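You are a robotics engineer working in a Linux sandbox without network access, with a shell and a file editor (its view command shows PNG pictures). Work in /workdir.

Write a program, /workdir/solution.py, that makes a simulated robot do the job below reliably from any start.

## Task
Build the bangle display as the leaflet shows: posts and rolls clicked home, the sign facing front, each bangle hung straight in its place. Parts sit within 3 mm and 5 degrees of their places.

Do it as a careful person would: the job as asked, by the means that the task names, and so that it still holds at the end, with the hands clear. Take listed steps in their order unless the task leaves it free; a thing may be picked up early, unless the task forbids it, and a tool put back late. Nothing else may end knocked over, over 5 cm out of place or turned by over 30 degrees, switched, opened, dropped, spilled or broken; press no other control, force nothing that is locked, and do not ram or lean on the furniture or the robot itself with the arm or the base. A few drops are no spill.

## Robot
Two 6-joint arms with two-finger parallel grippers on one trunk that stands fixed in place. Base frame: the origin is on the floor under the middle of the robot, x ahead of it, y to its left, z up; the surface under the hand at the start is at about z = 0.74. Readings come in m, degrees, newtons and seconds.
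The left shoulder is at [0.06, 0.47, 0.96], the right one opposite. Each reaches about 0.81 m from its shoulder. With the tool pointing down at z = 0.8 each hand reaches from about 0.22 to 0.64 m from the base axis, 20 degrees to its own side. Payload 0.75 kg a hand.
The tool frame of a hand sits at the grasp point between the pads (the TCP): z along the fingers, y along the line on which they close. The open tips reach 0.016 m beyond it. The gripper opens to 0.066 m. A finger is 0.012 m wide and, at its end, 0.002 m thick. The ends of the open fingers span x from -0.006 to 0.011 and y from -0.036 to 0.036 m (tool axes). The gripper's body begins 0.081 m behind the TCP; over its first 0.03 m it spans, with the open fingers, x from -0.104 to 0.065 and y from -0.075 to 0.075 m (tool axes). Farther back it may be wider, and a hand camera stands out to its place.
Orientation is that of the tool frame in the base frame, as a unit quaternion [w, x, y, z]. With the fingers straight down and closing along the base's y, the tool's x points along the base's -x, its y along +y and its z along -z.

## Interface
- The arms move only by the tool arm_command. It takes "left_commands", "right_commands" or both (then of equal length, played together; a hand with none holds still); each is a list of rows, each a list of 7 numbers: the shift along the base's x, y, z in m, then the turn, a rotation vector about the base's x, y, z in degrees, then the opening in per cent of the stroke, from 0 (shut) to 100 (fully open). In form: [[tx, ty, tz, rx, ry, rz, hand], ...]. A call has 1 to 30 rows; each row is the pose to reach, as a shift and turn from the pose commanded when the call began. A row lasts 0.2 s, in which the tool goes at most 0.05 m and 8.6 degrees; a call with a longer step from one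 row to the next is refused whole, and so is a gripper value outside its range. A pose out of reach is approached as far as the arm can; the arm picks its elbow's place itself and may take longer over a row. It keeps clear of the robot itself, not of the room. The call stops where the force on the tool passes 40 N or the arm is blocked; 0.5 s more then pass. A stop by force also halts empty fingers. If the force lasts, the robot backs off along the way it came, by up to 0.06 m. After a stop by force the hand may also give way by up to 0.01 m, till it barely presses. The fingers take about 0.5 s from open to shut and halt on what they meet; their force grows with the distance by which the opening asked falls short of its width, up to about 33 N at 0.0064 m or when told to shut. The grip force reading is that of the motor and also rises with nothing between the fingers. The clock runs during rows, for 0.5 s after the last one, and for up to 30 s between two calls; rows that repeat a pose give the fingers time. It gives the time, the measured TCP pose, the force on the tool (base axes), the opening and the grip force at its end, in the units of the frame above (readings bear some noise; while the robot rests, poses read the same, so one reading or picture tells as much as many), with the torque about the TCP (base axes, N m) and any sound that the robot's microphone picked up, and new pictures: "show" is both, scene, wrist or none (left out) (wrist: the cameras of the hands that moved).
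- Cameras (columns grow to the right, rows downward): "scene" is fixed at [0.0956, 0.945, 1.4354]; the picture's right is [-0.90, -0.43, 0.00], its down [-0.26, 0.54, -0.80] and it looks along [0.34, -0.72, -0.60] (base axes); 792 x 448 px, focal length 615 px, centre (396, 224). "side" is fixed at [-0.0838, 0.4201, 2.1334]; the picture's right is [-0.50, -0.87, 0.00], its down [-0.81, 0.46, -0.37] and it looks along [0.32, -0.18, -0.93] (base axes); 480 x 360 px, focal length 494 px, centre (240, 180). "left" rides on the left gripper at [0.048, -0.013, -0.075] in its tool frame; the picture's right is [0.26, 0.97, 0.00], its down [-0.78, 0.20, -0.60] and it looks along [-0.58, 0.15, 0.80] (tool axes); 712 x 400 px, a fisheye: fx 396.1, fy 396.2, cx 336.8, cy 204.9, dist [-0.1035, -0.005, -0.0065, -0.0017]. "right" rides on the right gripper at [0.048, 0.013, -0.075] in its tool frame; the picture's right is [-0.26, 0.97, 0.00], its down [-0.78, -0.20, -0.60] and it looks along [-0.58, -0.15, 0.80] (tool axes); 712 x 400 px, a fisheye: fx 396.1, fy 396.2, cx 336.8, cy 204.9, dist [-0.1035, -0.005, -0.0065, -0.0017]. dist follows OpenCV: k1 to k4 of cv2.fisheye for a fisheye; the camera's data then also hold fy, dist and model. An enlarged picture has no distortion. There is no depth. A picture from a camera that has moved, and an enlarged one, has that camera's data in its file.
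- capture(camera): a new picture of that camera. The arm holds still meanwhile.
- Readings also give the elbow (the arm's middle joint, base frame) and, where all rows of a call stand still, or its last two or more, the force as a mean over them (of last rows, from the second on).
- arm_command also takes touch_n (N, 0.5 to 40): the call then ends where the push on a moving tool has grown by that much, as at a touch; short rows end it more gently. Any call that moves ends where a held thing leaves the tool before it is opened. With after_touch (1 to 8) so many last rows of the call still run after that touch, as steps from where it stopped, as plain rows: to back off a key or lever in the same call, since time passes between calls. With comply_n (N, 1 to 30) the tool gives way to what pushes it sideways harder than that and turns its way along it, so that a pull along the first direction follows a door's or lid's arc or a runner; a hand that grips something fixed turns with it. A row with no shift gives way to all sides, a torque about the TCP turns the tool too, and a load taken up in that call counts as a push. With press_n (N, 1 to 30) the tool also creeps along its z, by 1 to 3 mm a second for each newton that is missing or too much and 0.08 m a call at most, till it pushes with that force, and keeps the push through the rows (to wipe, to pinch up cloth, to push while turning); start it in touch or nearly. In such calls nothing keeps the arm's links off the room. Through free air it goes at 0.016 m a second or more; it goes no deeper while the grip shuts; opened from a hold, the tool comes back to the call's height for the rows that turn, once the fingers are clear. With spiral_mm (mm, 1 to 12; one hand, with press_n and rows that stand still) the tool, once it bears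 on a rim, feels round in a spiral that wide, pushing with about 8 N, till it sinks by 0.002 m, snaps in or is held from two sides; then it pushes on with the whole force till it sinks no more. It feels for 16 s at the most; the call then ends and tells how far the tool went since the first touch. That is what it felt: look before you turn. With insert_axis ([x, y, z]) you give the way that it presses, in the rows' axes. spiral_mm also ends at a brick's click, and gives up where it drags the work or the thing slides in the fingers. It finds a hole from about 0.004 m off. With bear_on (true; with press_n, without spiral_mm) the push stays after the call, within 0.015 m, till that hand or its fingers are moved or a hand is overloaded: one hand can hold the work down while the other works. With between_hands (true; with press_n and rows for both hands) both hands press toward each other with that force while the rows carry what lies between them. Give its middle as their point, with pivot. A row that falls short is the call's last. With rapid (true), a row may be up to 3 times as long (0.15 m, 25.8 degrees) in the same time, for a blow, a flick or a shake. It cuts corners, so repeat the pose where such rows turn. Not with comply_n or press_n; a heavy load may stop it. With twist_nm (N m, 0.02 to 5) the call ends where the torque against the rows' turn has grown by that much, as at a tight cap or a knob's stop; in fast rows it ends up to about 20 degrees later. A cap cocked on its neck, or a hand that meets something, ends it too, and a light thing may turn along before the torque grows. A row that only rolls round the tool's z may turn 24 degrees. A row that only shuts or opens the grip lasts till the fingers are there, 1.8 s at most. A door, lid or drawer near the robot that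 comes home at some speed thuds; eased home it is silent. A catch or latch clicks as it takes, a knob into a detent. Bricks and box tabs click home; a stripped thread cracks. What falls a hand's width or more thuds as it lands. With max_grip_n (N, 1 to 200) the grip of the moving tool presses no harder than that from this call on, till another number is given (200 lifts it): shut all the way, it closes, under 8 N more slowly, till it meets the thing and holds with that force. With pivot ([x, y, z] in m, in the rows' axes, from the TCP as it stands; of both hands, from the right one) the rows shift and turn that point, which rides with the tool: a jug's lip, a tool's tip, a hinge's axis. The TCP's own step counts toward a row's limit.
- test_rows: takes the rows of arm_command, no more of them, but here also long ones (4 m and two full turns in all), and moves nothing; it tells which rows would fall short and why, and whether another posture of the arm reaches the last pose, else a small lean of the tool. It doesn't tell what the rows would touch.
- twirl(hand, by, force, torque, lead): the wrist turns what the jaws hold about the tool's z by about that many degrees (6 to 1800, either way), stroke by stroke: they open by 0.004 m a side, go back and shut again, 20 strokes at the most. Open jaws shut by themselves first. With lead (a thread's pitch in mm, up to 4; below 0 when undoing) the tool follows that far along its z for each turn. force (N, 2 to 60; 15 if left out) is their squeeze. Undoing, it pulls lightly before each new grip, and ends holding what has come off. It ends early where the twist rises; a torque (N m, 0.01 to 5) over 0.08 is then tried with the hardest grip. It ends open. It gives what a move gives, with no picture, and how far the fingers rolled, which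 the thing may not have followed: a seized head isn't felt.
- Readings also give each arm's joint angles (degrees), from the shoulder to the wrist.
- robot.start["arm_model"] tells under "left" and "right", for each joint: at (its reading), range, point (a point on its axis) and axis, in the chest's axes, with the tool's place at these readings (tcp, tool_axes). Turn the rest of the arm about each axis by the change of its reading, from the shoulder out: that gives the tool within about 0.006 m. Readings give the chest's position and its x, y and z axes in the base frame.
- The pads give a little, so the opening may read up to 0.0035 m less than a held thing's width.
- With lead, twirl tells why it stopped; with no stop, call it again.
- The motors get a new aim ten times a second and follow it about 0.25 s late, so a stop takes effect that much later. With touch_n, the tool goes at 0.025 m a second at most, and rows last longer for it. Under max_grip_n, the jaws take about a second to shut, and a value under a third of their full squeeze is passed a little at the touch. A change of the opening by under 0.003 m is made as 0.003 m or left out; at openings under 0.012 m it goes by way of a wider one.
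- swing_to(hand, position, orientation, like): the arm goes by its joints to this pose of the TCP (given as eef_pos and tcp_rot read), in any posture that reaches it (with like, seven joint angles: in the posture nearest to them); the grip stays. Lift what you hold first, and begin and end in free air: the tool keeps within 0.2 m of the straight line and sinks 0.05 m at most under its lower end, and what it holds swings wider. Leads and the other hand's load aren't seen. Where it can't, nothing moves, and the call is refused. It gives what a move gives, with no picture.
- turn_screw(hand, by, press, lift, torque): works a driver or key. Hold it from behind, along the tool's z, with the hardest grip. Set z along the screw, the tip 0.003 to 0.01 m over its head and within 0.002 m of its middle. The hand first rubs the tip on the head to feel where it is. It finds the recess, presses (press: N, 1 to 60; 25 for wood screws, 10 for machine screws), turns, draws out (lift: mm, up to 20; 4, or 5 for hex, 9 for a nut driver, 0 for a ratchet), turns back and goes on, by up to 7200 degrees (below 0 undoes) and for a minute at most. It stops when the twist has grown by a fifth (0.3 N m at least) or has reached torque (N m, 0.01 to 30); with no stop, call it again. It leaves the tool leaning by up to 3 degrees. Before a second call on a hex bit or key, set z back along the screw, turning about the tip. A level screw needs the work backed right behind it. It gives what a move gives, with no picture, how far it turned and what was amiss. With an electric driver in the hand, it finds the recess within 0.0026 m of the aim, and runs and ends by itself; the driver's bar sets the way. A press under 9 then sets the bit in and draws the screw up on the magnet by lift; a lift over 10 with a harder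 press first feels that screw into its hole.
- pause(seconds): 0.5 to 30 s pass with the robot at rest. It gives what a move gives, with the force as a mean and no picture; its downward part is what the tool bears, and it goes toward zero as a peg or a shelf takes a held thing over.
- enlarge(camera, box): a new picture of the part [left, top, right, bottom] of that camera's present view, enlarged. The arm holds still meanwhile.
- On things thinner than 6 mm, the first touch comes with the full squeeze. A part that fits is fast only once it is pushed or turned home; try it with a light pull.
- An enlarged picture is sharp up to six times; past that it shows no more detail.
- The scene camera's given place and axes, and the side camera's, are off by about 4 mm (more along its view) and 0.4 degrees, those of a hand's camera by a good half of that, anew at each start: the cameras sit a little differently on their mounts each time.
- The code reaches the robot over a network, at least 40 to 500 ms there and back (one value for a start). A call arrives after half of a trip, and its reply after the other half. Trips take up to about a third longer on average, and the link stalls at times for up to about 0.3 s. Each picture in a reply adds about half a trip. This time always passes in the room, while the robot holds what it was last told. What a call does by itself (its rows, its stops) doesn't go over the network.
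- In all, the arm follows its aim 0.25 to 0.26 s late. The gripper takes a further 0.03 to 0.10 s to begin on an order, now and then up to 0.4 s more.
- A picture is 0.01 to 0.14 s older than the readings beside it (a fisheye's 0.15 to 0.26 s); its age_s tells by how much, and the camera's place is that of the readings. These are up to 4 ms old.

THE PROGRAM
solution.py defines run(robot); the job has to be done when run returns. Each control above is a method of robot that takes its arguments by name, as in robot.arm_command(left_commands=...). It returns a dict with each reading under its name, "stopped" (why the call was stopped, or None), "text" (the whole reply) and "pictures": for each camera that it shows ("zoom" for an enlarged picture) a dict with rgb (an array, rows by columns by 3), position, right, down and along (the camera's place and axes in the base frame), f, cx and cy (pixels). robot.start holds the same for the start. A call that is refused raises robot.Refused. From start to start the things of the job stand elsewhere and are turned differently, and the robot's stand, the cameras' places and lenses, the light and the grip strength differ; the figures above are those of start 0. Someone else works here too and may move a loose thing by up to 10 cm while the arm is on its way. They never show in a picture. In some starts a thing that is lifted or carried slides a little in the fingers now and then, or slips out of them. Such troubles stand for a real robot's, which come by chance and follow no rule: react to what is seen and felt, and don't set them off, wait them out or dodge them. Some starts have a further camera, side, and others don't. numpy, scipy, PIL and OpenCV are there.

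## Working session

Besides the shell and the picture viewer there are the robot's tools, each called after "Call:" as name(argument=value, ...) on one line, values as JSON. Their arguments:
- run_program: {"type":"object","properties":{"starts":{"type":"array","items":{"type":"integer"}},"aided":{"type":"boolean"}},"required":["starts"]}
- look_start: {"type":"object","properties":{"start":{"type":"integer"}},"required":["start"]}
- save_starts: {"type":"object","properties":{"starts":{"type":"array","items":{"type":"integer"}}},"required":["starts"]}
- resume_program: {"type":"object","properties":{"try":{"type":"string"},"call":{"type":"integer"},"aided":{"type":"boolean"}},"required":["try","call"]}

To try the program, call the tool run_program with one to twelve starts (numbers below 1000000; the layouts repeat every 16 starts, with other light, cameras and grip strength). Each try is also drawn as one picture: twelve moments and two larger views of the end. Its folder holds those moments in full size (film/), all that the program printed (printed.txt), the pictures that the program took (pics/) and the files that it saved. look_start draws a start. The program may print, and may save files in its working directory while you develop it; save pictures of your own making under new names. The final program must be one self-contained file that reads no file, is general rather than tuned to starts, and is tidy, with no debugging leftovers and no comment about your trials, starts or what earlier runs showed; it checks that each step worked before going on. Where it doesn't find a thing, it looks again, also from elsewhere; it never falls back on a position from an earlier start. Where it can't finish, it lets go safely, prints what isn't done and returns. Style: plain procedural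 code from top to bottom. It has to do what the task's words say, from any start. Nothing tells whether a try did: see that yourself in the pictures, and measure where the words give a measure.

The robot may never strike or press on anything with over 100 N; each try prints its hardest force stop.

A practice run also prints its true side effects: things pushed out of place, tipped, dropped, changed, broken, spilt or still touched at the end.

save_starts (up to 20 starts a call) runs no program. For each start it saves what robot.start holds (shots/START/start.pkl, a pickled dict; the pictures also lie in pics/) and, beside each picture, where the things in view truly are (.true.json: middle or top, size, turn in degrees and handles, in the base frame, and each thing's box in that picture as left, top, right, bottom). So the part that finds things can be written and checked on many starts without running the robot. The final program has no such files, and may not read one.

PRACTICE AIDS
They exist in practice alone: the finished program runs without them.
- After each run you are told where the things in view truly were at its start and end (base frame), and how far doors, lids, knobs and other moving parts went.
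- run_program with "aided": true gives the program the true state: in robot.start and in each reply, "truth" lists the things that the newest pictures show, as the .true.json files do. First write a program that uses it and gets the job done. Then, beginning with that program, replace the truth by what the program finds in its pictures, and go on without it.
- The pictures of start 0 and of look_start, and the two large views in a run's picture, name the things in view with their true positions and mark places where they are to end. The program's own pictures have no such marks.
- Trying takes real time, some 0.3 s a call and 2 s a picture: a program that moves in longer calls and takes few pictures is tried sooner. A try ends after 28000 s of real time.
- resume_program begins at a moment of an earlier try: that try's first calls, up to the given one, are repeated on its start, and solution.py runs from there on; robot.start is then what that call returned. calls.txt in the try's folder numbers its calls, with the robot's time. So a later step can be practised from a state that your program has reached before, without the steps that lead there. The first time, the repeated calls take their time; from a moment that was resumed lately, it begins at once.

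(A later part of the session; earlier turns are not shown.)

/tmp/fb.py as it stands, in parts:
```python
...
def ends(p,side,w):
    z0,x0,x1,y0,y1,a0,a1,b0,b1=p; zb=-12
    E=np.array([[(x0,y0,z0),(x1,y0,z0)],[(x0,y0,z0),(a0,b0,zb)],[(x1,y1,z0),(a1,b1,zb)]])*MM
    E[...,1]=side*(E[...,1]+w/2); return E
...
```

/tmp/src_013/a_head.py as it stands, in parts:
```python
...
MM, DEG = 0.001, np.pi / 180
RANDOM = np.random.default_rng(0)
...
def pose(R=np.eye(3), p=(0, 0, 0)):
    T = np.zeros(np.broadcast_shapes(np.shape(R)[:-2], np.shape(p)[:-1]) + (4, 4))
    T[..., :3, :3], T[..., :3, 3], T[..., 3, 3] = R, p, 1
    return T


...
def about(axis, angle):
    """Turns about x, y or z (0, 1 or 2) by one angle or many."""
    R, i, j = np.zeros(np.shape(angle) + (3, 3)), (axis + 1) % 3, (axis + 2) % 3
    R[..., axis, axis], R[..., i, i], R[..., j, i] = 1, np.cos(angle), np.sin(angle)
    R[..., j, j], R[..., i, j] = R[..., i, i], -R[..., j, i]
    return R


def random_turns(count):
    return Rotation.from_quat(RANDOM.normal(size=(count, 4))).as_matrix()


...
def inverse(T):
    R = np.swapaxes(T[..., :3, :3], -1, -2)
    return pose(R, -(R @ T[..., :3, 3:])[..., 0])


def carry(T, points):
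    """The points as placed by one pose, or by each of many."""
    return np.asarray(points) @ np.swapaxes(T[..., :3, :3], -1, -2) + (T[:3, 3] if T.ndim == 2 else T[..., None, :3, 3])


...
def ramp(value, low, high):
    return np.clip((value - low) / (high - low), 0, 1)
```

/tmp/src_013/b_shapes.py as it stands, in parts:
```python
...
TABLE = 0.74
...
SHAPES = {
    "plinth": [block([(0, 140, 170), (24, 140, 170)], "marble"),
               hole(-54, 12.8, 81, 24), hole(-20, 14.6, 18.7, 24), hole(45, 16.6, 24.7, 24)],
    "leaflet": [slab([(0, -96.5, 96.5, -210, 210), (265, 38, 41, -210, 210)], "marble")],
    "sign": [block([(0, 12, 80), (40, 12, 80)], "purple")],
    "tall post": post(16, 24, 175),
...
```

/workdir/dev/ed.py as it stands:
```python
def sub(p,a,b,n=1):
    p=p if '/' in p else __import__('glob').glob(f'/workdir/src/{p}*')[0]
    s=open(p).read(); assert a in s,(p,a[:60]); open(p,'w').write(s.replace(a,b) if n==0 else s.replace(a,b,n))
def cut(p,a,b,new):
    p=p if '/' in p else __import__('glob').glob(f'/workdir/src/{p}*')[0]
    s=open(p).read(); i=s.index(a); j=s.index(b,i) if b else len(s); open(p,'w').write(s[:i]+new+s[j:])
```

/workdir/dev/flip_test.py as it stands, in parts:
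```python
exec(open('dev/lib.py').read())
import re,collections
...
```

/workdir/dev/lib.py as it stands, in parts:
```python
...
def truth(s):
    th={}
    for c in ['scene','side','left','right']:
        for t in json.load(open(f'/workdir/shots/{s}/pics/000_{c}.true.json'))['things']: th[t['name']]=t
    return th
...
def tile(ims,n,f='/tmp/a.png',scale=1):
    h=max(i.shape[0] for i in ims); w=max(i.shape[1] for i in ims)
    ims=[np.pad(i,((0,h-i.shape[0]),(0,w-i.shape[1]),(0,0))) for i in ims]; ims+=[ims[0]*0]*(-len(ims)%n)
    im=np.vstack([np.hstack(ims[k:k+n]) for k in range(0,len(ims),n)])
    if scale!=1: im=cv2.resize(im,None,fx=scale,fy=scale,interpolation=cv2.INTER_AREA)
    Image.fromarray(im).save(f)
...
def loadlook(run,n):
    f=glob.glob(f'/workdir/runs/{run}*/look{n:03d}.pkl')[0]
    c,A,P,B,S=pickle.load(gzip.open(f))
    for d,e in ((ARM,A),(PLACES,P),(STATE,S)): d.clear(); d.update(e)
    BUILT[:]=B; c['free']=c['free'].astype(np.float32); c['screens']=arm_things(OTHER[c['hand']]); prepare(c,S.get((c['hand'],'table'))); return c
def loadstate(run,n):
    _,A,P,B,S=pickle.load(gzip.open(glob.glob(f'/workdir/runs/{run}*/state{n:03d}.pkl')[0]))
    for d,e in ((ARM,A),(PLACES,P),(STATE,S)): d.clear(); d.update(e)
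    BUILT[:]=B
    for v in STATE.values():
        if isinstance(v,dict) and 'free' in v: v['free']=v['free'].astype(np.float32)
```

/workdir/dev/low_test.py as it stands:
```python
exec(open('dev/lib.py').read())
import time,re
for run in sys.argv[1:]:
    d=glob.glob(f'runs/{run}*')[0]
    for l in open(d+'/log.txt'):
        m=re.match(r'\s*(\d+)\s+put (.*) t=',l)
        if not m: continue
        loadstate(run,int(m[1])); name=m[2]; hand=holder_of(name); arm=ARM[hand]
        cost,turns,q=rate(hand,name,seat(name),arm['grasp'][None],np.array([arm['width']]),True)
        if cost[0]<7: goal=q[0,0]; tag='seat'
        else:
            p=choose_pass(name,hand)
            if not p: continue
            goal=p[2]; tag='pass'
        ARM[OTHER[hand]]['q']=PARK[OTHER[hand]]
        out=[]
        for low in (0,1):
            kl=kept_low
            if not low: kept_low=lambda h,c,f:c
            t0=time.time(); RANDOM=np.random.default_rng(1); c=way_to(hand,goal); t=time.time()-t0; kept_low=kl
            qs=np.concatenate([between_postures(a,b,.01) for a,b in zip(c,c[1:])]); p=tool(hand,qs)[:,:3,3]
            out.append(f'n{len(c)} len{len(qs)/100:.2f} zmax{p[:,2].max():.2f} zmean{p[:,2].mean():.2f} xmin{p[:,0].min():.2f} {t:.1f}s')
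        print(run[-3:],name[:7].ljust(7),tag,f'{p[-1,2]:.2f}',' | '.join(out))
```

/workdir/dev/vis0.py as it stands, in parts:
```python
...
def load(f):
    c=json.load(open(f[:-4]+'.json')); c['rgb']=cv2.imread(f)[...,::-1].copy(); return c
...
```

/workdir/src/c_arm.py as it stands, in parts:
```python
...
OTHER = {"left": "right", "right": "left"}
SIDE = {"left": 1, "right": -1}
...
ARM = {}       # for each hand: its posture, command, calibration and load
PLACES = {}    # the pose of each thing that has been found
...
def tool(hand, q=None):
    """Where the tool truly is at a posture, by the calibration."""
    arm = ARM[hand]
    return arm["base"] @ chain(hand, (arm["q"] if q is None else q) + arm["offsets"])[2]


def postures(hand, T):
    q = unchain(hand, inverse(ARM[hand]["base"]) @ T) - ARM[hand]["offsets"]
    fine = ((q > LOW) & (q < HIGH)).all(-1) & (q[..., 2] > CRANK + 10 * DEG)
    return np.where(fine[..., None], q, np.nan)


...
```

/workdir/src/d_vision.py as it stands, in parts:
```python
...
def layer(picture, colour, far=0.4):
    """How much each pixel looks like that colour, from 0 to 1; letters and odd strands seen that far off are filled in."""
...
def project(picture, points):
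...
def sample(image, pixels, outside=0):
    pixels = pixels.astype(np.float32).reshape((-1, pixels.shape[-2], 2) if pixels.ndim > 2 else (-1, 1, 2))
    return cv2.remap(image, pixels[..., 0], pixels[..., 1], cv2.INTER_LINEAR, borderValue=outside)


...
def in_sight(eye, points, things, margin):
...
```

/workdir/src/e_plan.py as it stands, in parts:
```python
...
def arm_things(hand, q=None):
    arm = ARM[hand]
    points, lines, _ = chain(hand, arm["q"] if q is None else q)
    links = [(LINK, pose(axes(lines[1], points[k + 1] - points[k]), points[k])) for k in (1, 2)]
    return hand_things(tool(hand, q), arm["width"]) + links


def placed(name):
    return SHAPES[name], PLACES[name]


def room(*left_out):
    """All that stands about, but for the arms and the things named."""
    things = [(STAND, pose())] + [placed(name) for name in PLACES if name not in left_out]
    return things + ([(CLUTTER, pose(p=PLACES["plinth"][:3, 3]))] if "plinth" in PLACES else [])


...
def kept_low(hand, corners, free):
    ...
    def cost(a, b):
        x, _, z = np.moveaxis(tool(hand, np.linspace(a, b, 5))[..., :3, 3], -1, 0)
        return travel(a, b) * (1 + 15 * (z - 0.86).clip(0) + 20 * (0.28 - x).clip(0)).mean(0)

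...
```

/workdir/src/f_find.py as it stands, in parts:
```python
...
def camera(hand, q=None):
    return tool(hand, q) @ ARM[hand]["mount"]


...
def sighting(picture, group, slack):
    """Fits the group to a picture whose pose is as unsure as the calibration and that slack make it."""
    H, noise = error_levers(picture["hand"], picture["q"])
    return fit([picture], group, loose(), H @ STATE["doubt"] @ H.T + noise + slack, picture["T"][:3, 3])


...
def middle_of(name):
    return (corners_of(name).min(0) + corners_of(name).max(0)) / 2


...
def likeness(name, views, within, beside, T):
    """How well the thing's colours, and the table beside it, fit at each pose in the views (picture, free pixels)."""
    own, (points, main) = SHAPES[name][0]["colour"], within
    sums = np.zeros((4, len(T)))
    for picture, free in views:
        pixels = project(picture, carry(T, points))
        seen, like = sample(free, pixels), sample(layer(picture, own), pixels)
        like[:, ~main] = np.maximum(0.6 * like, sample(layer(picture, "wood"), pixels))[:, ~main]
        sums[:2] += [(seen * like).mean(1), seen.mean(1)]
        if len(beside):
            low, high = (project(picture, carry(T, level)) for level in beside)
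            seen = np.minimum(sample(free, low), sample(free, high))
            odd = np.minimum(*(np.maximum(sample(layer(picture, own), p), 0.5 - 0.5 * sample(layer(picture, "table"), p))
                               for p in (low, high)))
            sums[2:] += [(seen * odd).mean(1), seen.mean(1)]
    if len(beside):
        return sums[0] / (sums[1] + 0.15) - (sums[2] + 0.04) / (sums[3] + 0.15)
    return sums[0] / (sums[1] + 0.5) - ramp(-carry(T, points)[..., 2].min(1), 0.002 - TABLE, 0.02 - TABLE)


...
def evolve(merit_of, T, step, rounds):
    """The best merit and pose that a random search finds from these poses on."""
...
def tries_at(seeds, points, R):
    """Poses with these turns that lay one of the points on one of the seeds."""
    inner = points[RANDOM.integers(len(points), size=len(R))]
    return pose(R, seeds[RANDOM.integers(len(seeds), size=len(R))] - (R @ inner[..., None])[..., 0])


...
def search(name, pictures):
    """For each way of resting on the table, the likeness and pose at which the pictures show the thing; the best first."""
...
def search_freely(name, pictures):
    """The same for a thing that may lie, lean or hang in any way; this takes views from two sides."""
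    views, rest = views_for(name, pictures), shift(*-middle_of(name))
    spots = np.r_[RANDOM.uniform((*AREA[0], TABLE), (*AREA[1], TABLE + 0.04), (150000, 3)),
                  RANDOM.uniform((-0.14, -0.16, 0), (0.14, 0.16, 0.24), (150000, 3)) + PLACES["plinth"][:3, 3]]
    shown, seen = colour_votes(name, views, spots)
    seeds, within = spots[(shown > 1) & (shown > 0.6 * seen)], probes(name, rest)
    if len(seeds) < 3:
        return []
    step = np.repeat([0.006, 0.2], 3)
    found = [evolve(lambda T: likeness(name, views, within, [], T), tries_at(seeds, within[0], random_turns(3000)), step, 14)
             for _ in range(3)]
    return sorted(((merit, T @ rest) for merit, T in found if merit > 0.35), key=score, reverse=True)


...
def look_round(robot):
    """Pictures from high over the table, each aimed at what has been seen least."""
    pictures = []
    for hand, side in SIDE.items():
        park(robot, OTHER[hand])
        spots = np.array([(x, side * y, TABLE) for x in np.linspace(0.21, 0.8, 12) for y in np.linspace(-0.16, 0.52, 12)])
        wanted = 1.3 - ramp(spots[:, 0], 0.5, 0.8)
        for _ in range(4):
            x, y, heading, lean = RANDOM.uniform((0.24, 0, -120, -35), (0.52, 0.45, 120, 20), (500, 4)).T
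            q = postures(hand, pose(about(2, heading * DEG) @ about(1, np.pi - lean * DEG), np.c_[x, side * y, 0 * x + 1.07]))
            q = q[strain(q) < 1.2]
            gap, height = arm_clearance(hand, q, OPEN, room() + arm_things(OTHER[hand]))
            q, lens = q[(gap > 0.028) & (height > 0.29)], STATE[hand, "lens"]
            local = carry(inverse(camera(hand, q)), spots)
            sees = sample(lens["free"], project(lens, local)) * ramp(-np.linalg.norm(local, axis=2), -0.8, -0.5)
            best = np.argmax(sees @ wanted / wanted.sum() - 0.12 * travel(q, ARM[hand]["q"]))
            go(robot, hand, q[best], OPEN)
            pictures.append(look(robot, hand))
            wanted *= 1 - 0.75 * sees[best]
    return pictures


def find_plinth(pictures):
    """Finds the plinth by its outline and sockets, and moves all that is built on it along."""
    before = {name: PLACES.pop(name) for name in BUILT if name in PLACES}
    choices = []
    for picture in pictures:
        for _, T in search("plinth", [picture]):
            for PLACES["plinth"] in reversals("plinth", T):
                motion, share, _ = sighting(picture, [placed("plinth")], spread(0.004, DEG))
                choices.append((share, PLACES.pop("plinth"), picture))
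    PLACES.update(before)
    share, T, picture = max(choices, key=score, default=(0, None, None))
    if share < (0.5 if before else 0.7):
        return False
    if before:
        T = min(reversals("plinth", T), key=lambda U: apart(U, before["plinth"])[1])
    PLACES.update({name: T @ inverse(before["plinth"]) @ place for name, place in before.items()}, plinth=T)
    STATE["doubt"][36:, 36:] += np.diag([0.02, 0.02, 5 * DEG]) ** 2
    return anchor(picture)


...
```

View /tmp/a.png

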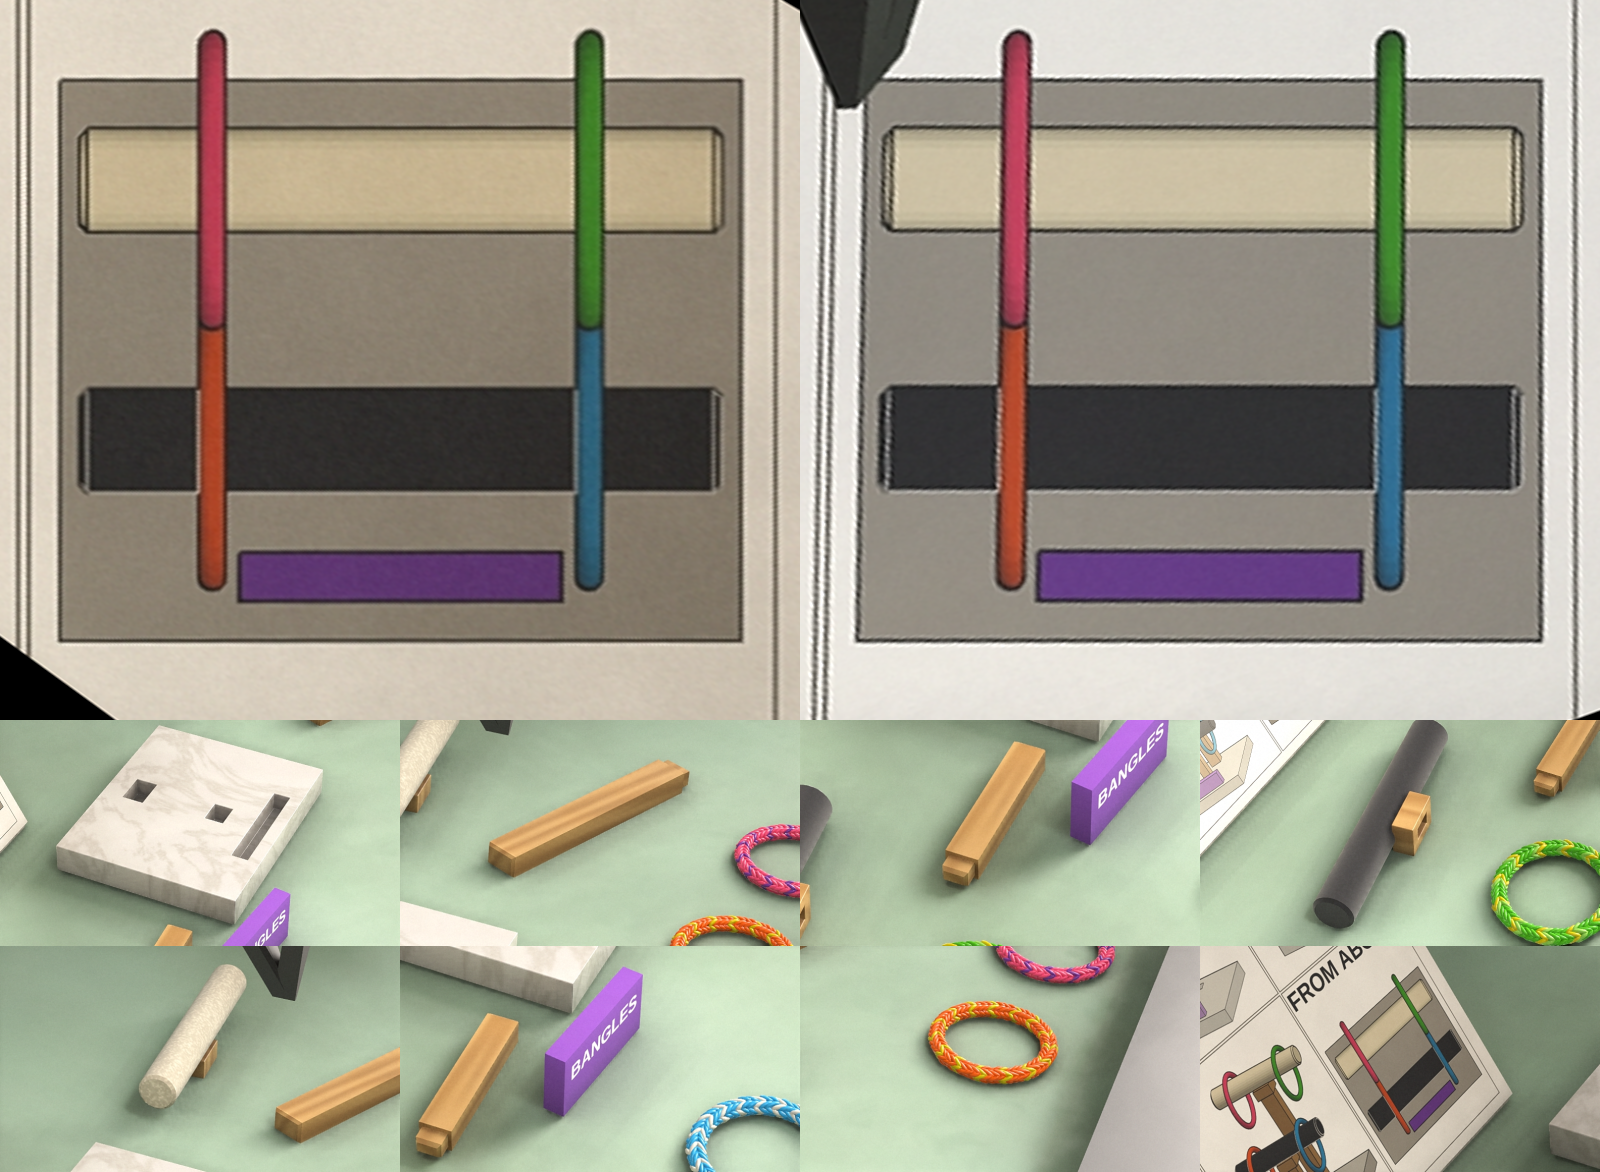

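```bash
cd /workdir && cat > dev/leaf.py <<'EOF'
exec(open('dev/lib.py').read())
import re
best={}
u,v=np.meshgrid(np.linspace(-0.085,-0.215,260),np.linspace(0.15,0.005,260))
P=np.stack([-0.0965+0.5075*v,u,v],-1)
for d in sorted(glob.glob('runs/01[378]_start*')):
    s=int(d.split('start')[1])%16
    for f in sorted(glob.glob(d+'/look*.pkl')):
        n=int(f[-7:-4])
        if n>300: continue
        c,A,PL,B,S=pickle.load(gzip.open(f))
        if 'leaflet' not in PL: continue
        W=carry(PL['leaflet'],P[::37,::37].reshape(-1,3)); px=project(c,W)
        if (sample(c['free'].astype(np.float32),px)>.5).mean()<.95 or carry(inverse(c['T']),W)[:,2].min()<.05: continue
        for dd,e in ((ARM,A),(PLACES,PL)): dd.clear(); dd.update(e)
        if in_sight(c['T'][:3,3],W,room('leaflet')[:-1]+arm_things(OTHER[c['hand']]),0.0).mean()<.9: continue
        a=cv2.contourArea(cv2.convexHull(px.astype(np.float32)))
        if a>best.get(s,(0,))[0]:
            q=project(c,carry(PL['leaflet'],P.reshape(-1,3))).reshape(260,260,2).astype(np.float32)
            im=cv2.remap(c['rgb'],q[...,0],q[...,1],cv2.INTER_CUBIC); cv2.putText(im,str(s),(3,20),0,.7,(255,0,0),2); best[s]=(a,im)
print({k:int(v[0]**.5) for k,v in sorted(best.items())})
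tile([best[k][1] for k in sorted(best)],6)
EOF
time python3 dev/leaf.py
```

```text
{1: 85, 2: 103, 3: 194, 5: 165, 6: 155, 7: 168, 8: 111, 9: 184, 11: 135, 12: 105, 13: 91, 14: 106, 15: 209}
real	0m16.487s
user	0m16.663s
sys	0m1.407s
```

View /tmp/a.png

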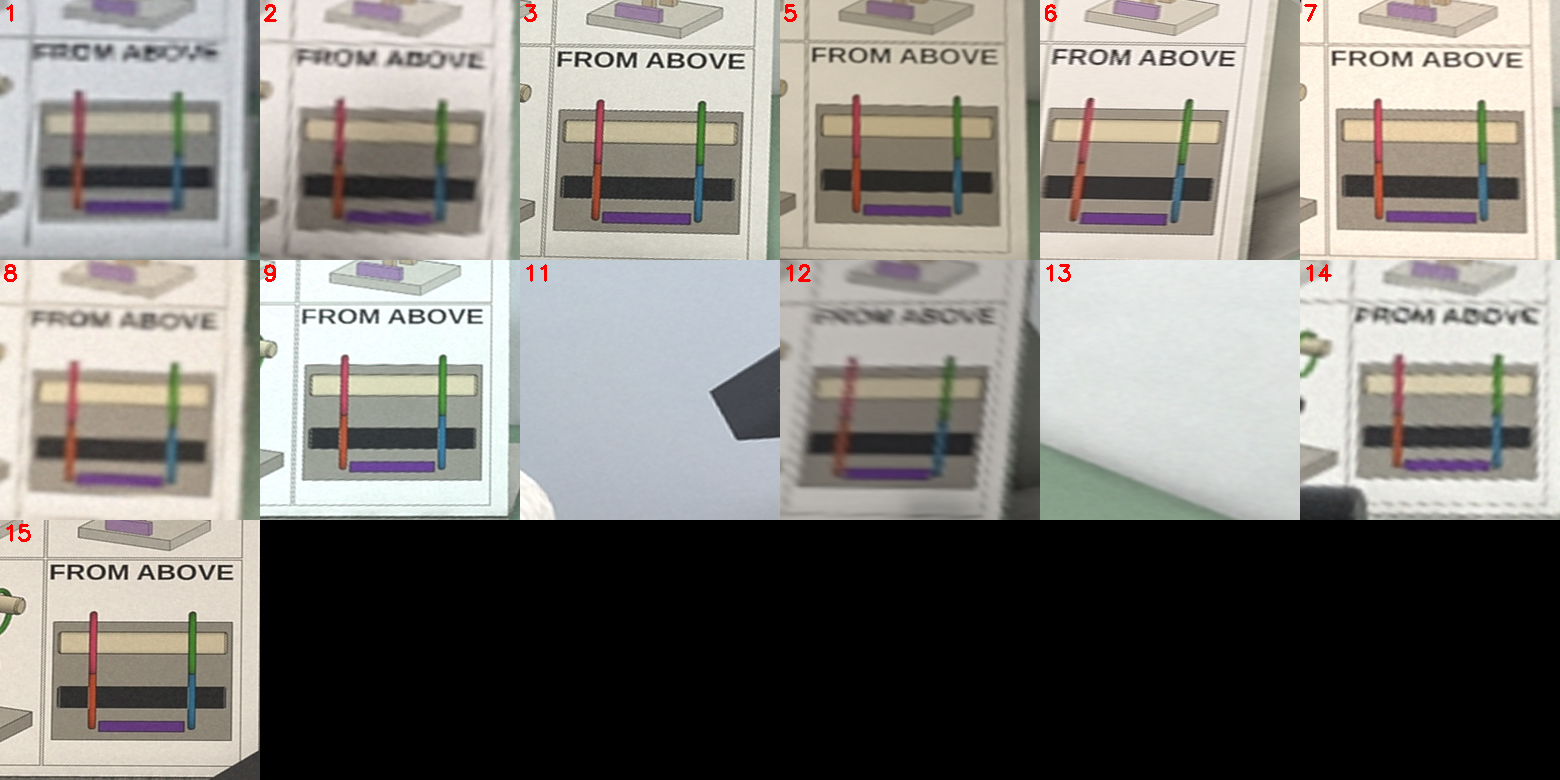

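```bash
cd /workdir && cat > dev/leaf2.py <<'EOF'
exec(open('dev/lib.py').read())
for d in sorted(glob.glob(f'runs/{sys.argv[1]}_start*')):
    s=int(d.split('start')[1])%16; th=truth(s)
    fs=sorted(glob.glob(d+'/state*.pkl')); loadstate(d[5:],int(fs[1][-7:-4]))
    t=th.get('leaflet'); T=PLACES.get('leaflet')
    c=carry(T,middle_of('leaflet')); yaw=np.degrees(np.arctan2(T[1,0],T[0,0]))
    print(d[5:],s,(c[:2]*1e3).round(),round(yaw),'|',t and (((c-t['centre'])*1e3).round()[:2],round(yaw-t['yaw']-90)))
EOF
python3 dev/leaf2.py '01[378]'
```

```text
013_start100 4 [701. 270.] -1 | None
013_start101 5 [688. 313.] 14 | (array([-9.,  4.]), 3)
013_start103 7 [857. 194.] 8 | None
013_start104 8 [714. 170.] 6 | None
013_start107 11 [ 835. -737.] -89 | None
013_start108 12 [853. 189.] 2 | None
013_start109 13 [762. 383.] -3 | (array([7., 0.]), 1)
013_start110 14 [816. 295.] 11 | None
013_start96 0 [671. 409.] 2 | (array([2., 1.]), 3)
013_start97 1 [822. 238.] 19 | None
013_start98 2 [892. 152.] -15 | None
013_start99 3 [727. 245.] -11 | None
017_start114 2 [899. 152.] -17 | None
017_start117 5 [692. 317.] 14 | (array([-5.,  8.]), 3)
017_start118 6 [730. 305.] -11 | None
017_start119 7 [860. 189.] 8 | None
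017_start121 9 [812. 270.] 18 | None
017_start122 10 [645. 422.] -2 | None
017_start123 11 [998. 172.] -3 | None
017_start124 12 [845. 194.] -1 | None
017_start125 13 [758. 396.] -2 | (array([ 3., 13.]), 2)
017_start126 14 [813. 300.] 9 | None
017_start127 15 [827. 167.] 1 | None
017_start128 0 [671. 407.] 2 | (array([ 2., -1.]), 3)
018_start129 1 [816. 250.] 19 | None
018_start131 3 [724. 242.] -12 | None
018_start133 5 [696. 312.] 13 | (array([-1.,  3.]), 2)
018_start135 7 [855. 191.] 8 | None
018_start137 9 [797. 269.] 18 | None
018_start138 10 [645. 421.] -2 | None
018_start139 11 [1002.  225.] -10 | None
018_start140 12 [853. 191.] 2 | None
018_start141 13 [847. 280.] 91 | (array([  92., -103.]), 95)
018_start142 14 [808. 305.] 9 | None
018_start143 15 [816. 172.] 0 | None
018_start144 0 [672. 400.] 0 | (array([ 3., -8.]), 1)
```

```bash
cd /workdir && cat > dev/leaf3.py <<'EOF'
exec(open('dev/lib.py').read())
def survey_pics(run):
    d=glob.glob(f'runs/{run}')[0]
    ns=[int(f[-7:-4]) for f in sorted(glob.glob(d+'/look*.pkl'))[:8]]
    pics=[loadlook(run,n) for n in ns]
    loadstate(run,int(sorted(glob.glob(d+'/state*.pkl'))[1][-7:-4]))
    for c in pics: c['T']=camera(c['hand'],c['q'])
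    was=PLACES['leaflet']
    for n in list(PLACES):
        if n!='plinth': del PLACES[n]
    return pics,was
if __name__=='__main__':
  ims=[]
  for run in sys.argv[1:]:
    pics,was=survey_pics(run)
    for k in range(4):
        print(run,[(round(m,2),(T[:2,3]*1e3).round(),round(np.degrees(np.arctan2(T[1,0],T[0,0])))) for m,T in search('leaflet',pics)])
    for c in pics[:4]+pics[4:8:2]:
        im=c['rgb'].copy(); S=SHAPES['leaflet'][0]
        P=carry(was,np.linspace(S['a'],S['b'],60).reshape(-1,3)); P=P[carry(inverse(c['T']),P)[:,2]>0]
        for u in project(c,P): cv2.circle(im,tuple(u.astype(int).clip(-999,999).tolist()),2,(255,0,0),-1)
        ims.append(im)
  tile(ims,3,scale=.62)
EOF
python3 dev/leaf3.py 018_start141 013_start107
```

```text
018_start141 [(np.float64(0.86), array([848., 277.]), 91)]
018_start141 [(np.float64(0.86), array([848., 276.]), 90)]
018_start141 [(np.float64(0.84), array([762., 387.]), -1)]
018_start141 [(np.float64(0.86), array([847., 279.]), 91)]
013_start107 [(np.float64(0.75), array([ 836., -736.]), -89)]
013_start107 [(np.float64(0.75), array([ 835., -737.]), -89)]
013_start107 [(np.float64(0.75), array([ 836., -736.]), -89)]
013_start107 [(np.float64(0.75), array([ 830., -740.]), -90)]
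```

View /tmp/a.png

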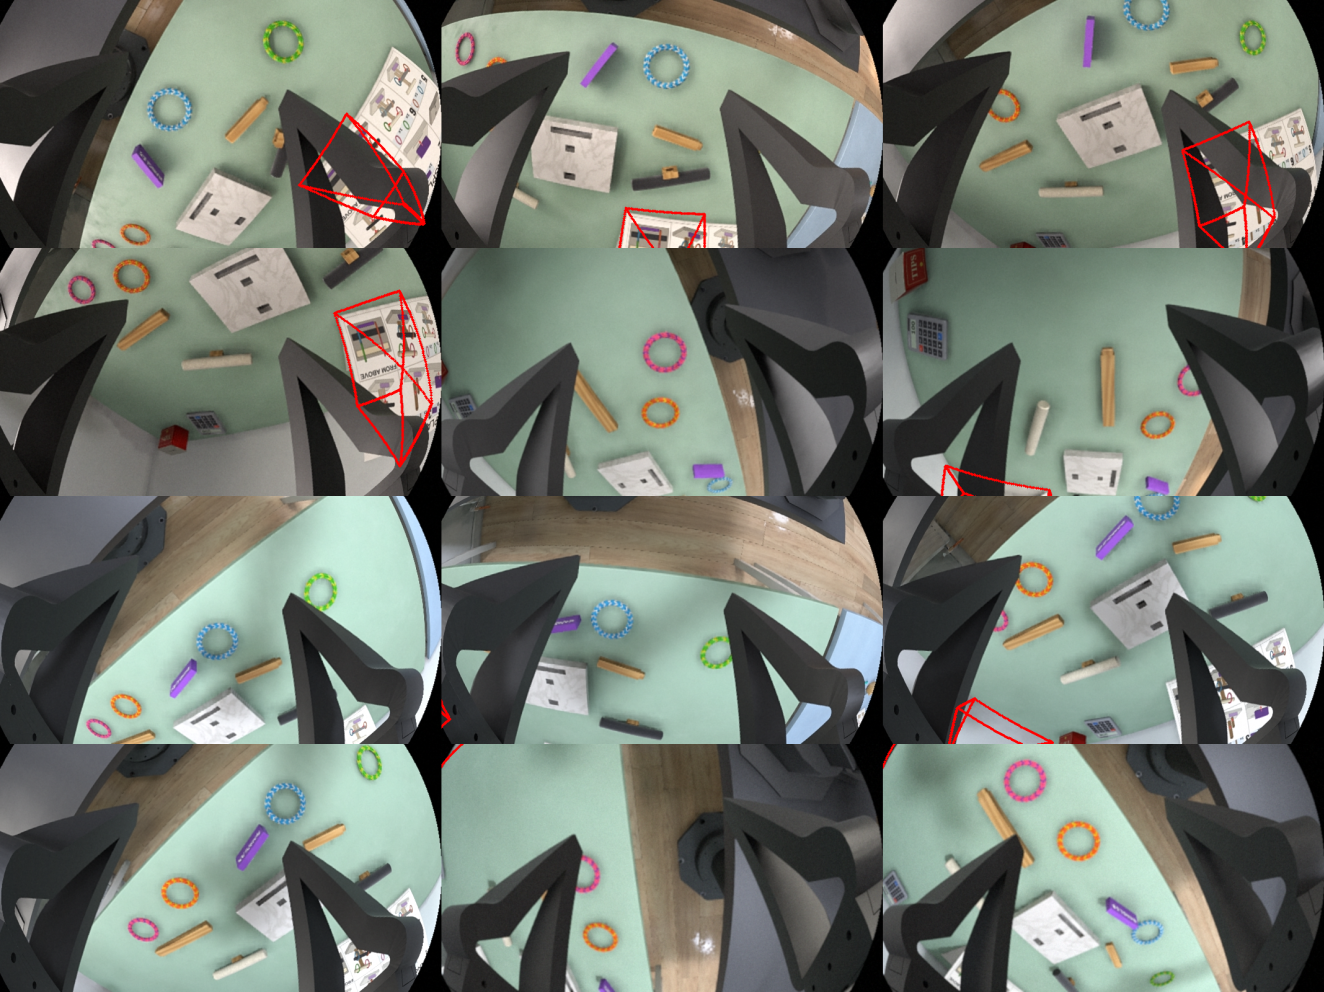

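```bash
cd /workdir && cat > /tmp/e5.py <<'EOF'
exec(open('/workdir/dev/ed.py').read())
sub('f','''    if len(beside):
        return sums[0] / (sums[1] + 0.15) - (sums[2] + 0.04) / (sums[3] + 0.15)
''','''    if name == "leaflet":    # it faces the robot and stands nearer than the walls
        sums[0] *= ramp(T[:, 0, 0], 0.5, 0.8) * (1 - 0.3 * ramp(T[:, 0, 3], 0.7, 1.2))
    if len(beside):
        return sums[0] / (sums[1] + 0.15) - (sums[2] + 0.04) / (sums[3] + 0.15)
''')
EOF
python3 /tmp/e5.py; cat > dev/leaf4.py <<'EOF'
__name__='x'; exec(open('dev/leaf3.py').read())
for d in sorted(glob.glob(f'runs/{sys.argv[1]}_start*'),key=lambda d:int(d.split('start')[1])%16):
    pics,was=survey_pics(d[5:]); out=[]
    for k in range(3):
        out+=[f'{m:.2f} {T[0,3]*1e3:.0f} {T[1,3]*1e3:.0f} {np.degrees(np.arctan2(T[1,0],T[0,0])):.0f}' for m,T in search('leaflet',pics)] or ['none']
    print(int(d.split('start')[1])%16,d[-3:],' | '.join(out))
EOF
time python3 dev/leaf4.py '01[378]'
```

```text
0 128 0.89 672 406 2 | 0.89 671 408 2 | 0.89 673 407 1
0 144 0.84 671 399 0 | 0.85 671 400 0 | 0.85 670 400 0
0 t96 0.85 672 409 2 | 0.85 672 410 2 | 0.85 672 410 2
1 129 0.79 816 249 19 | 0.79 816 249 19 | 0.79 817 250 20
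1 t97 0.77 822 238 19 | 0.78 822 238 19 | 0.77 822 237 19
2 t98 0.75 892 152 -15 | 0.75 891 152 -15 | 0.75 892 152 -15
2 114 0.75 893 156 -15 | 0.75 893 157 -14 | 0.75 893 157 -15
3 131 0.83 724 242 -12 | 0.83 724 242 -12 | 0.82 725 241 -12
3 t99 0.86 727 245 -11 | 0.86 728 244 -12 | 0.86 727 244 -11
4 100 0.86 701 270 -1 | 0.86 700 270 -1 | 0.86 701 270 -1
5 101 0.87 688 313 14 | 0.87 688 312 14 | 0.88 688 313 14
5 133 0.87 696 312 13 | 0.87 696 312 13 | 0.87 696 311 13
5 117 0.87 686 313 11 | 0.87 685 313 11 | 0.87 692 317 14
6 118 0.83 729 305 -11 | 0.83 729 305 -12 | 0.83 730 304 -11
7 103 0.76 859 194 7 | 0.76 858 193 8 | 0.76 858 193 8
7 135 0.76 855 191 8 | 0.76 855 191 8 | 0.76 856 191 8
7 119 0.77 860 188 7 | 0.77 859 189 8 | 0.77 859 188 8
8 104 0.86 716 170 6 | 0.86 715 170 5 | 0.86 715 170 6
9 121 0.79 807 270 15 | 0.79 807 269 15 | 0.79 807 269 15
9 137 0.84 797 269 18 | 0.84 797 269 18 | 0.83 797 269 18
10 122 0.84 645 421 -2 | 0.84 644 421 -2 | 0.84 645 421 -1
10 138 0.86 646 422 -2 | 0.87 644 421 -2 | 0.86 645 421 -2
11 139 0.61 891 917 -14 | 0.65 1000 173 -4 | 0.65 1000 172 -3
11 123 0.64 998 172 -3 | 0.64 998 172 -4 | 0.64 999 173 -4
11 107 0.66 757 -817 11 | 0.66 764 -810 14 | 0.66 755 -817 11
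12 108 0.80 854 189 2 | 0.80 854 189 2 | 0.80 854 189 2
12 140 0.75 848 191 0 | 0.75 848 191 -0 | 0.75 848 191 0
12 124 0.73 844 194 -1 | 0.73 845 195 -0 | 0.73 844 194 -1
13 125 0.82 758 395 -2 | 0.82 758 396 -2 | 0.82 757 393 -2
13 109 0.81 759 383 -2 | 0.81 760 384 -2 | 0.81 762 383 -3
13 141 0.81 762 390 -2 | 0.81 762 392 -2 | 0.81 762 392 -2
14 142 0.82 809 305 9 | 0.82 809 306 9 | 0.82 808 306 9
14 110 0.83 816 295 11 | 0.83 816 294 11 | 0.83 815 295 11
14 126 0.81 813 300 9 | 0.81 812 300 9 | 0.81 812 300 9
15 127 0.79 825 167 2 | 0.79 826 168 1 | 0.79 826 168 1
15 143 0.78 816 169 -1 | 0.78 816 168 -1 | 0.78 816 168 -1
real	0m28.602s
user	0m28.833s
sys	0m0.264s
```

```bash
cd /workdir && grep -c "faces the robot" src/f_find.py && grep -c "looking_up" src/e_plan.py && grep -c "square to the plinth" src/e_plan.py && dev/mk && ls runs | tail -2 && df -h /workdir | tail -1
```

```text
1
2
1
018_start143
018_start144
/dev/vda        252G  9.1G   73G  12% /
```

```bash
cd /workdir && cat src/*.py > /tmp/clean.py && awk 'length>120{print FILENAME":"FNR": "length}' src/*.py; python3 - <<'EOF'
import ast,re,collections
s=open('/tmp/clean.py').read(); t=ast.parse(s)
names=collections.Counter(n.id for n in ast.walk(t) if isinstance(n,ast.Name) and isinstance(n.ctx,ast.Load))
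for n in t.body:
    if isinstance(n,ast.FunctionDef):
        if not names[n.name]: print('unused fn',n.name)
        loads={m.id for m in ast.walk(n) if isinstance(m,ast.Name) and isinstance(m.ctx,ast.Load)}
        stores={m.id for m in ast.walk(n) if isinstance(m,ast.Name) and isinstance(m.ctx,ast.Store)}|{a.arg for a in n.args.args}
        u=stores-loads-{'_'}
        if u: print(n.name,'unused',u)
        top={x.name for x in t.body if isinstance(x,ast.FunctionDef)}
        if stores&top: print(n.name,'shadows',stores&top)
    elif isinstance(n,ast.Assign):
        for m in ast.walk(n.targets[0]):
            if isinstance(m,ast.Name) and not names[m.id]: print('unused const',m.id)
print(len(s.split('\n')))
EOF
```

```text
src/b_shapes.py:46: 121
src/c_arm.py:19: 122
src/d_vision.py:21: 125
src/d_vision.py:39: 123
src/d_vision.py:47: 124
src/d_vision.py:94: 124
src/e_plan.py:41: 123
src/e_plan.py:110: 127
src/e_plan.py:176: 123
src/e_plan.py:376: 122
src/f_find.py:122: 125
src/f_find.py:169: 123
src/f_find.py:230: 121
src/f_find.py:282: 123
src/f_find.py:307: 125
src/f_find.py:388: 122
src/f_find.py:392: 126
src/g_job.py:39: 127
src/g_job.py:200: 125
note shadows {'line'}
edge_profiles shadows {'line'}
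fit shadows {'search'}
bites shadows {'line'}
grasps_of shadows {'line'}
surround shadows {'run'}
find_plinth unused {'motion'}
2021
```

```bash
cd /workdir && awk 'length>120{print FILENAME":"FNR": "$0}' src/*.py | sed 's/^src\///'
```

```text
b_shapes.py:46:     bar = [(r * np.cos(t), y, 25 + r * np.sin(t)) for y, r in ((-80, 11), (-78, 13), (78, 13), (80, 11)) for t in around]
c_arm.py:19: STATE = {}     # the table's colour for each camera, the calibration's doubt, the part at hand, how many fits have snapped
d_vision.py:21: AT_EDGES = {"black": "sheen", "wood": "pale", "marble": "stone", "cream": "stone"}    # glare and the table's cast show there
d_vision.py:39:     """How much each pixel looks like that colour, from 0 to 1; letters and odd strands seen that far off are filled in."""
d_vision.py:47:             like = cv2.morphologyEx(like, cv2.MORPH_CLOSE, cv2.getStructuringElement(cv2.MORPH_ELLIPSE, (2 * gap + 1,) * 2))
d_vision.py:94:                 near = seen & (np.linalg.norm(along[:, None] * rays - ahead, axis=1) < np.linalg.norm(shape["half"]) + 0.01)
e_plan.py:41:         centres, radii = np.concatenate([centres, carry(T @ inverse(load[1]), beads[:, :3])], 1), np.r_[radii, beads[:, 3]]
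e_plan.py:110:         gains = cost(before, path[k]) + cost(path[k], after) - cost(before + 0 * tries, tries) - cost(tries, after + 0 * tries)
e_plan.py:176:                 for R in about(2, np.array([-60, -30, -15, 0, 15, 30, 60, 90]) * DEG) for past, cost in ((4, 0.3), (8, 0))]
e_plan.py:376:     Returns the cost, the hand, the pose of the tips at both ends, the tool's pose against the tips and the posture above.
f_find.py:122:     spots = np.c_[RANDOM.uniform(-0.15, 0.15, count) + 0.03 * SIDE[hand], RANDOM.uniform(-0.22, 0.05, count), np.ones(count)]
f_find.py:169:     return np.concatenate([shape["centre"] + shape["half"] * [(i, j, k) for i in (-1, 1) for j in (-1, 1) for k in (-1, 1)]
f_find.py:230:             odd = np.minimum(*(np.maximum(sample(layer(picture, own), p), 0.5 - 0.5 * sample(layer(picture, "table"), p))
f_find.py:282:     """For each way of resting on the table, the likeness and pose at which the pictures show the thing; the best first."""
f_find.py:307:     found = [evolve(lambda T: likeness(name, views, within, [], T), tries_at(seeds, within[0], random_turns(3000)), step, 14)
f_find.py:388:         spots = np.array([(x, side * y, TABLE) for x in np.linspace(0.21, 0.8, 12) for y in np.linspace(-0.16, 0.52, 12)])
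f_find.py:392:             q = postures(hand, pose(about(2, heading * DEG) @ about(1, np.pi - lean * DEG), np.c_[x, side * y, 0 * x + 1.07]))
g_job.py:39:     """Sets the shut fingertips just over a chosen spot on a part; returns hand, grasp, posture and both ends of the stroke."""
g_job.py:200:     """Takes the held part to its place and lets it go; a grasp that will not do is changed, hand to hand or on the table."""
```

```bash
cd /workdir && cp -r src dev/src_v2 && cat > /tmp/e6.py <<'EOF'
exec(open('/workdir/dev/ed.py').read())
import re
def rename(p,fn,old,new):
    p=__import__('glob').glob(f'/workdir/src/{p}*')[0]; s=open(p).read(); i=s.index(f'def {fn}('); j=s.index('\n\n\n',i)
    body=s[i:j].split('\n')
    body=[l if l.strip().startswith('"""') else re.sub(rf'\b{old}\b',new,l) for l in body]
    open(p,'w').write(s[:i]+'\n'.join(body)+s[j:])
sub('b','''    bar = [(r * np.cos(t), y, 25 + r * np.sin(t)) for y, r in ((-80, 11), (-78, 13), (78, 13), (80, 11)) for t in around]''','''    sections = (-80, 11), (-78, 13), (78, 13), (80, 11)
    bar = [(r * np.cos(t), y, 25 + r * np.sin(t)) for y, r in sections for t in around]''')
sub('c',"""STATE = {}     # the table's colour for each camera, the calibration's doubt, the part at hand, how many fits have snapped""","""STATE = {}     # the cameras' data, the calibration's doubt, the part at hand, the grasps tried, the count of snaps""")
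sub('d','''AT_EDGES = {"black": "sheen", "wood": "pale", "marble": "stone", "cream": "stone"}    # glare and the table's cast show there''','''# Wider ranges for the edges of things, where glare and the table's cast show.
AT_EDGES = {"black": "sheen", "wood": "pale", "marble": "stone", "cream": "stone"}''')
sub('d','''"""How much each pixel looks like that colour, from 0 to 1; letters and odd strands seen that far off are filled in."""''','''"""How much each pixel looks like that colour (0 to 1); letters and odd strands seen that far off are filled in."""''')
sub('d','''            like = cv2.morphologyEx(like, cv2.MORPH_CLOSE, cv2.getStructuringElement(cv2.MORPH_ELLIPSE, (2 * gap + 1,) * 2))''','''            disc = cv2.getStructuringElement(cv2.MORPH_ELLIPSE, (2 * gap + 1,) * 2)
            like = cv2.morphologyEx(like, cv2.MORPH_CLOSE, disc)''')
sub('d','''                near = seen & (np.linalg.norm(along[:, None] * rays - ahead, axis=1) < np.linalg.norm(shape["half"]) + 0.01)''','''                miss = np.linalg.norm(along[:, None] * rays - ahead, axis=1)
                near = seen & (miss < np.linalg.norm(shape["half"]) + 0.01)''')
sub('e','''        centres, radii = np.concatenate([centres, carry(T @ inverse(load[1]), beads[:, :3])], 1), np.r_[radii, beads[:, 3]]''','''        centres = np.concatenate([centres, carry(T @ inverse(load[1]), beads[:, :3])], 1)
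        radii = np.r_[radii, beads[:, 3]]''')
sub('e','''        x, _, z = np.moveaxis(tool(hand, np.linspace(a, b, 5))[..., :3, 3], -1, 0)''','''        x, _, z = np.moveaxis(tool(hand, np.linspace(*np.broadcast_arrays(a, b), 5))[..., :3, 3], -1, 0)''')
sub('e','''cost(before + 0 * tries, tries) - cost(tries, after + 0 * tries)''','''cost(before, tries) - cost(tries, after)''')
sub('e','''                for R in about(2, np.array([-60, -30, -15, 0, 15, 30, 60, 90]) * DEG) for past, cost in ((4, 0.3), (8, 0))]''','''                for R in about(2, np.array([-60, -30, -15, 0, 15, 30, 60, 90]) * DEG)
                for past, cost in ((4, 0.3), (8, 0))]''')
sub('e','''    Returns the cost, the hand, the pose of the tips at both ends, the tool's pose against the tips and the posture above.''','''    Returns the cost, the hand, the tips' pose at both ends, the tool's pose against the tips and the posture above.''')
sub('f','''    spots = np.c_[RANDOM.uniform(-0.15, 0.15, count) + 0.03 * SIDE[hand], RANDOM.uniform(-0.22, 0.05, count), np.ones(count)]''','''    spots = RANDOM.uniform((-0.15, -0.22, 1), (0.15, 0.05, 1), (count, 3)) + 0.03 * SIDE[hand] * X''')
sub('f','''    return np.concatenate([shape["centre"] + shape["half"] * [(i, j, k) for i in (-1, 1) for j in (-1, 1) for k in (-1, 1)]
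                           for shape in SHAPES[name] if shape["kind"] != "hole"])''','''    signs = [(i, j, k) for i in (-1, 1) for j in (-1, 1) for k in (-1, 1)]
    solids = [shape for shape in SHAPES[name] if shape["kind"] != "hole"]
    return np.concatenate([shape["centre"] + shape["half"] * signs for shape in solids])''')
sub('f','''            odd = np.minimum(*(np.maximum(sample(layer(picture, own), p), 0.5 - 0.5 * sample(layer(picture, "table"), p))
                               for p in (low, high)))''','''            table = layer(picture, "table")
            odd = np.minimum(*(np.maximum(sample(layer(picture, own), p), 0.5 - 0.5 * sample(table, p))
                               for p in (low, high)))''')
sub('f','''"""For each way of resting on the table, the likeness and pose at which the pictures show the thing; the best first."""''','''"""For each way of resting on the table, the likeness and pose of the thing in the pictures; the best first."""''')
sub('f','''    step = np.repeat([0.006, 0.2], 3)
    found = [evolve(lambda T: likeness(name, views, within, [], T), tries_at(seeds, within[0], random_turns(3000)), step, 14)
             for _ in range(3)]''','''    tries = [tries_at(seeds, within[0], random_turns(3000)) for _ in range(3)]
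    found = [evolve(lambda T: likeness(name, views, within, [], T), T, np.repeat([0.006, 0.2], 3), 14) for T in tries]''')
sub('f','''        spots = np.array([(x, side * y, TABLE) for x in np.linspace(0.21, 0.8, 12) for y in np.linspace(-0.16, 0.52, 12)])''','''        spots = np.array([(x, side * y, TABLE)
                          for x in np.linspace(0.21, 0.8, 12) for y in np.linspace(-0.16, 0.52, 12)])''')
sub('f','''            x, y, heading, lean = RANDOM.uniform((0.24, 0, -120, -35), (0.52, 0.45, 120, 20), (500, 4)).T
            q = postures(hand, pose(about(2, heading * DEG) @ about(1, np.pi - lean * DEG), np.c_[x, side * y, 0 * x + 1.07]))''','''            places = RANDOM.uniform((0.24, 0, 1.07), (0.52, 0.45, 1.07), (500, 3)) * (1, side, 1)
            heading, lean = RANDOM.uniform((-120, -35), (120, 20), (500, 2)).T * DEG
            q = postures(hand, pose(about(2, heading) @ about(1, np.pi - lean), places))''')
sub('g','''"""Sets the shut fingertips just over a chosen spot on a part; returns hand, grasp, posture and both ends of the stroke."""''','''"""Sets the shut fingertips just over a spot on a part; returns hand, grasp, posture and the stroke's ends."""''')
sub('g','''"""Takes the held part to its place and lets it go; a grasp that will not do is changed, hand to hand or on the table."""''','''"""Takes the held part to its place and lets go; an unfit grasp is changed, hand to hand or on the table."""''')
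sub('f','motion, share, _ = sighting(picture, [placed("plinth")]','_, share, _ = sighting(picture, [placed("plinth")]')
rename('c','note','line','row'); rename('d','edge_profiles','line','scan'); rename('d','fit','search','unsure')
rename('e','bites','line','across'); rename('e','grasps_of','line','across'); rename('f','surround','run','along')
EOF
python3 /tmp/e6.py; awk 'length>120{print FILENAME":"FNR": "$0}' src/*.py; dev/mk; python3 dev/low_test.py 018_start144 | head -3; python3 dev/leaf4.py 018 | head -3; python3 dev/plan_test.py 11 | cut -c1-60
```

```text
144 sign    seat 0.84 n3 len0.45 zmax0.88 zmean0.86 xmin0.36 0.0s | n4 len0.41 zmax0.85 zmean0.84 xmin0.36 0.0s
144 short p seat 0.86 n3 len0.84 zmax0.87 zmean0.86 xmin0.41 0.0s | n6 len0.84 zmax0.86 zmean0.84 xmin0.41 0.1s
144 tall po pass 0.86 n3 len0.53 zmax0.87 zmean0.85 xmin0.33 0.0s | n4 len0.48 zmax0.86 zmean0.84 xmin0.33 0.0s
0 144 0.84 671 399 0 | 0.84 671 399 -0 | 0.84 671 400 0
1 129 0.79 816 249 20 | 0.79 817 249 20 | 0.79 817 249 20
3 131 0.82 724 242 -12 | 0.83 724 241 -12 | 0.83 724 242 -12
== start 11 [0.6  0.05]
sign    pick l z[ 0.21 -0.8 -0.56] q[-29 35 114 72 -39 -37] 
short p pick l z[-0.12 -0.45 -0.88] q[-15 49 70 -31 65 -76] 
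tall po pick r z[-0. -0. -1.] q[ 31 48 64  0 68 -53] at[-8. 
black r pick l z[ 0.61 -0.4 -0.69] q[-12 49 75 -56 19 146] a
cream r pick r z[ 0.49 0.42 -0.76] q[ 21 50 69 30 26 -94] at
blue ba pick l z[-0. -0. -1.] q[-42 35 89  0 56  3] at[-21. 
orange  pick l z[ 0.65 -0.17 -0.74] q[-67 52 71 53 41 92] at
green b pick l z[-0. -0. -1.] q[-14 29 100  0 50  1] at[-5. 
pink ba pick r z[-0. -0. -1.] q[27 32 96 0 53 -3] at[20. 11.
```

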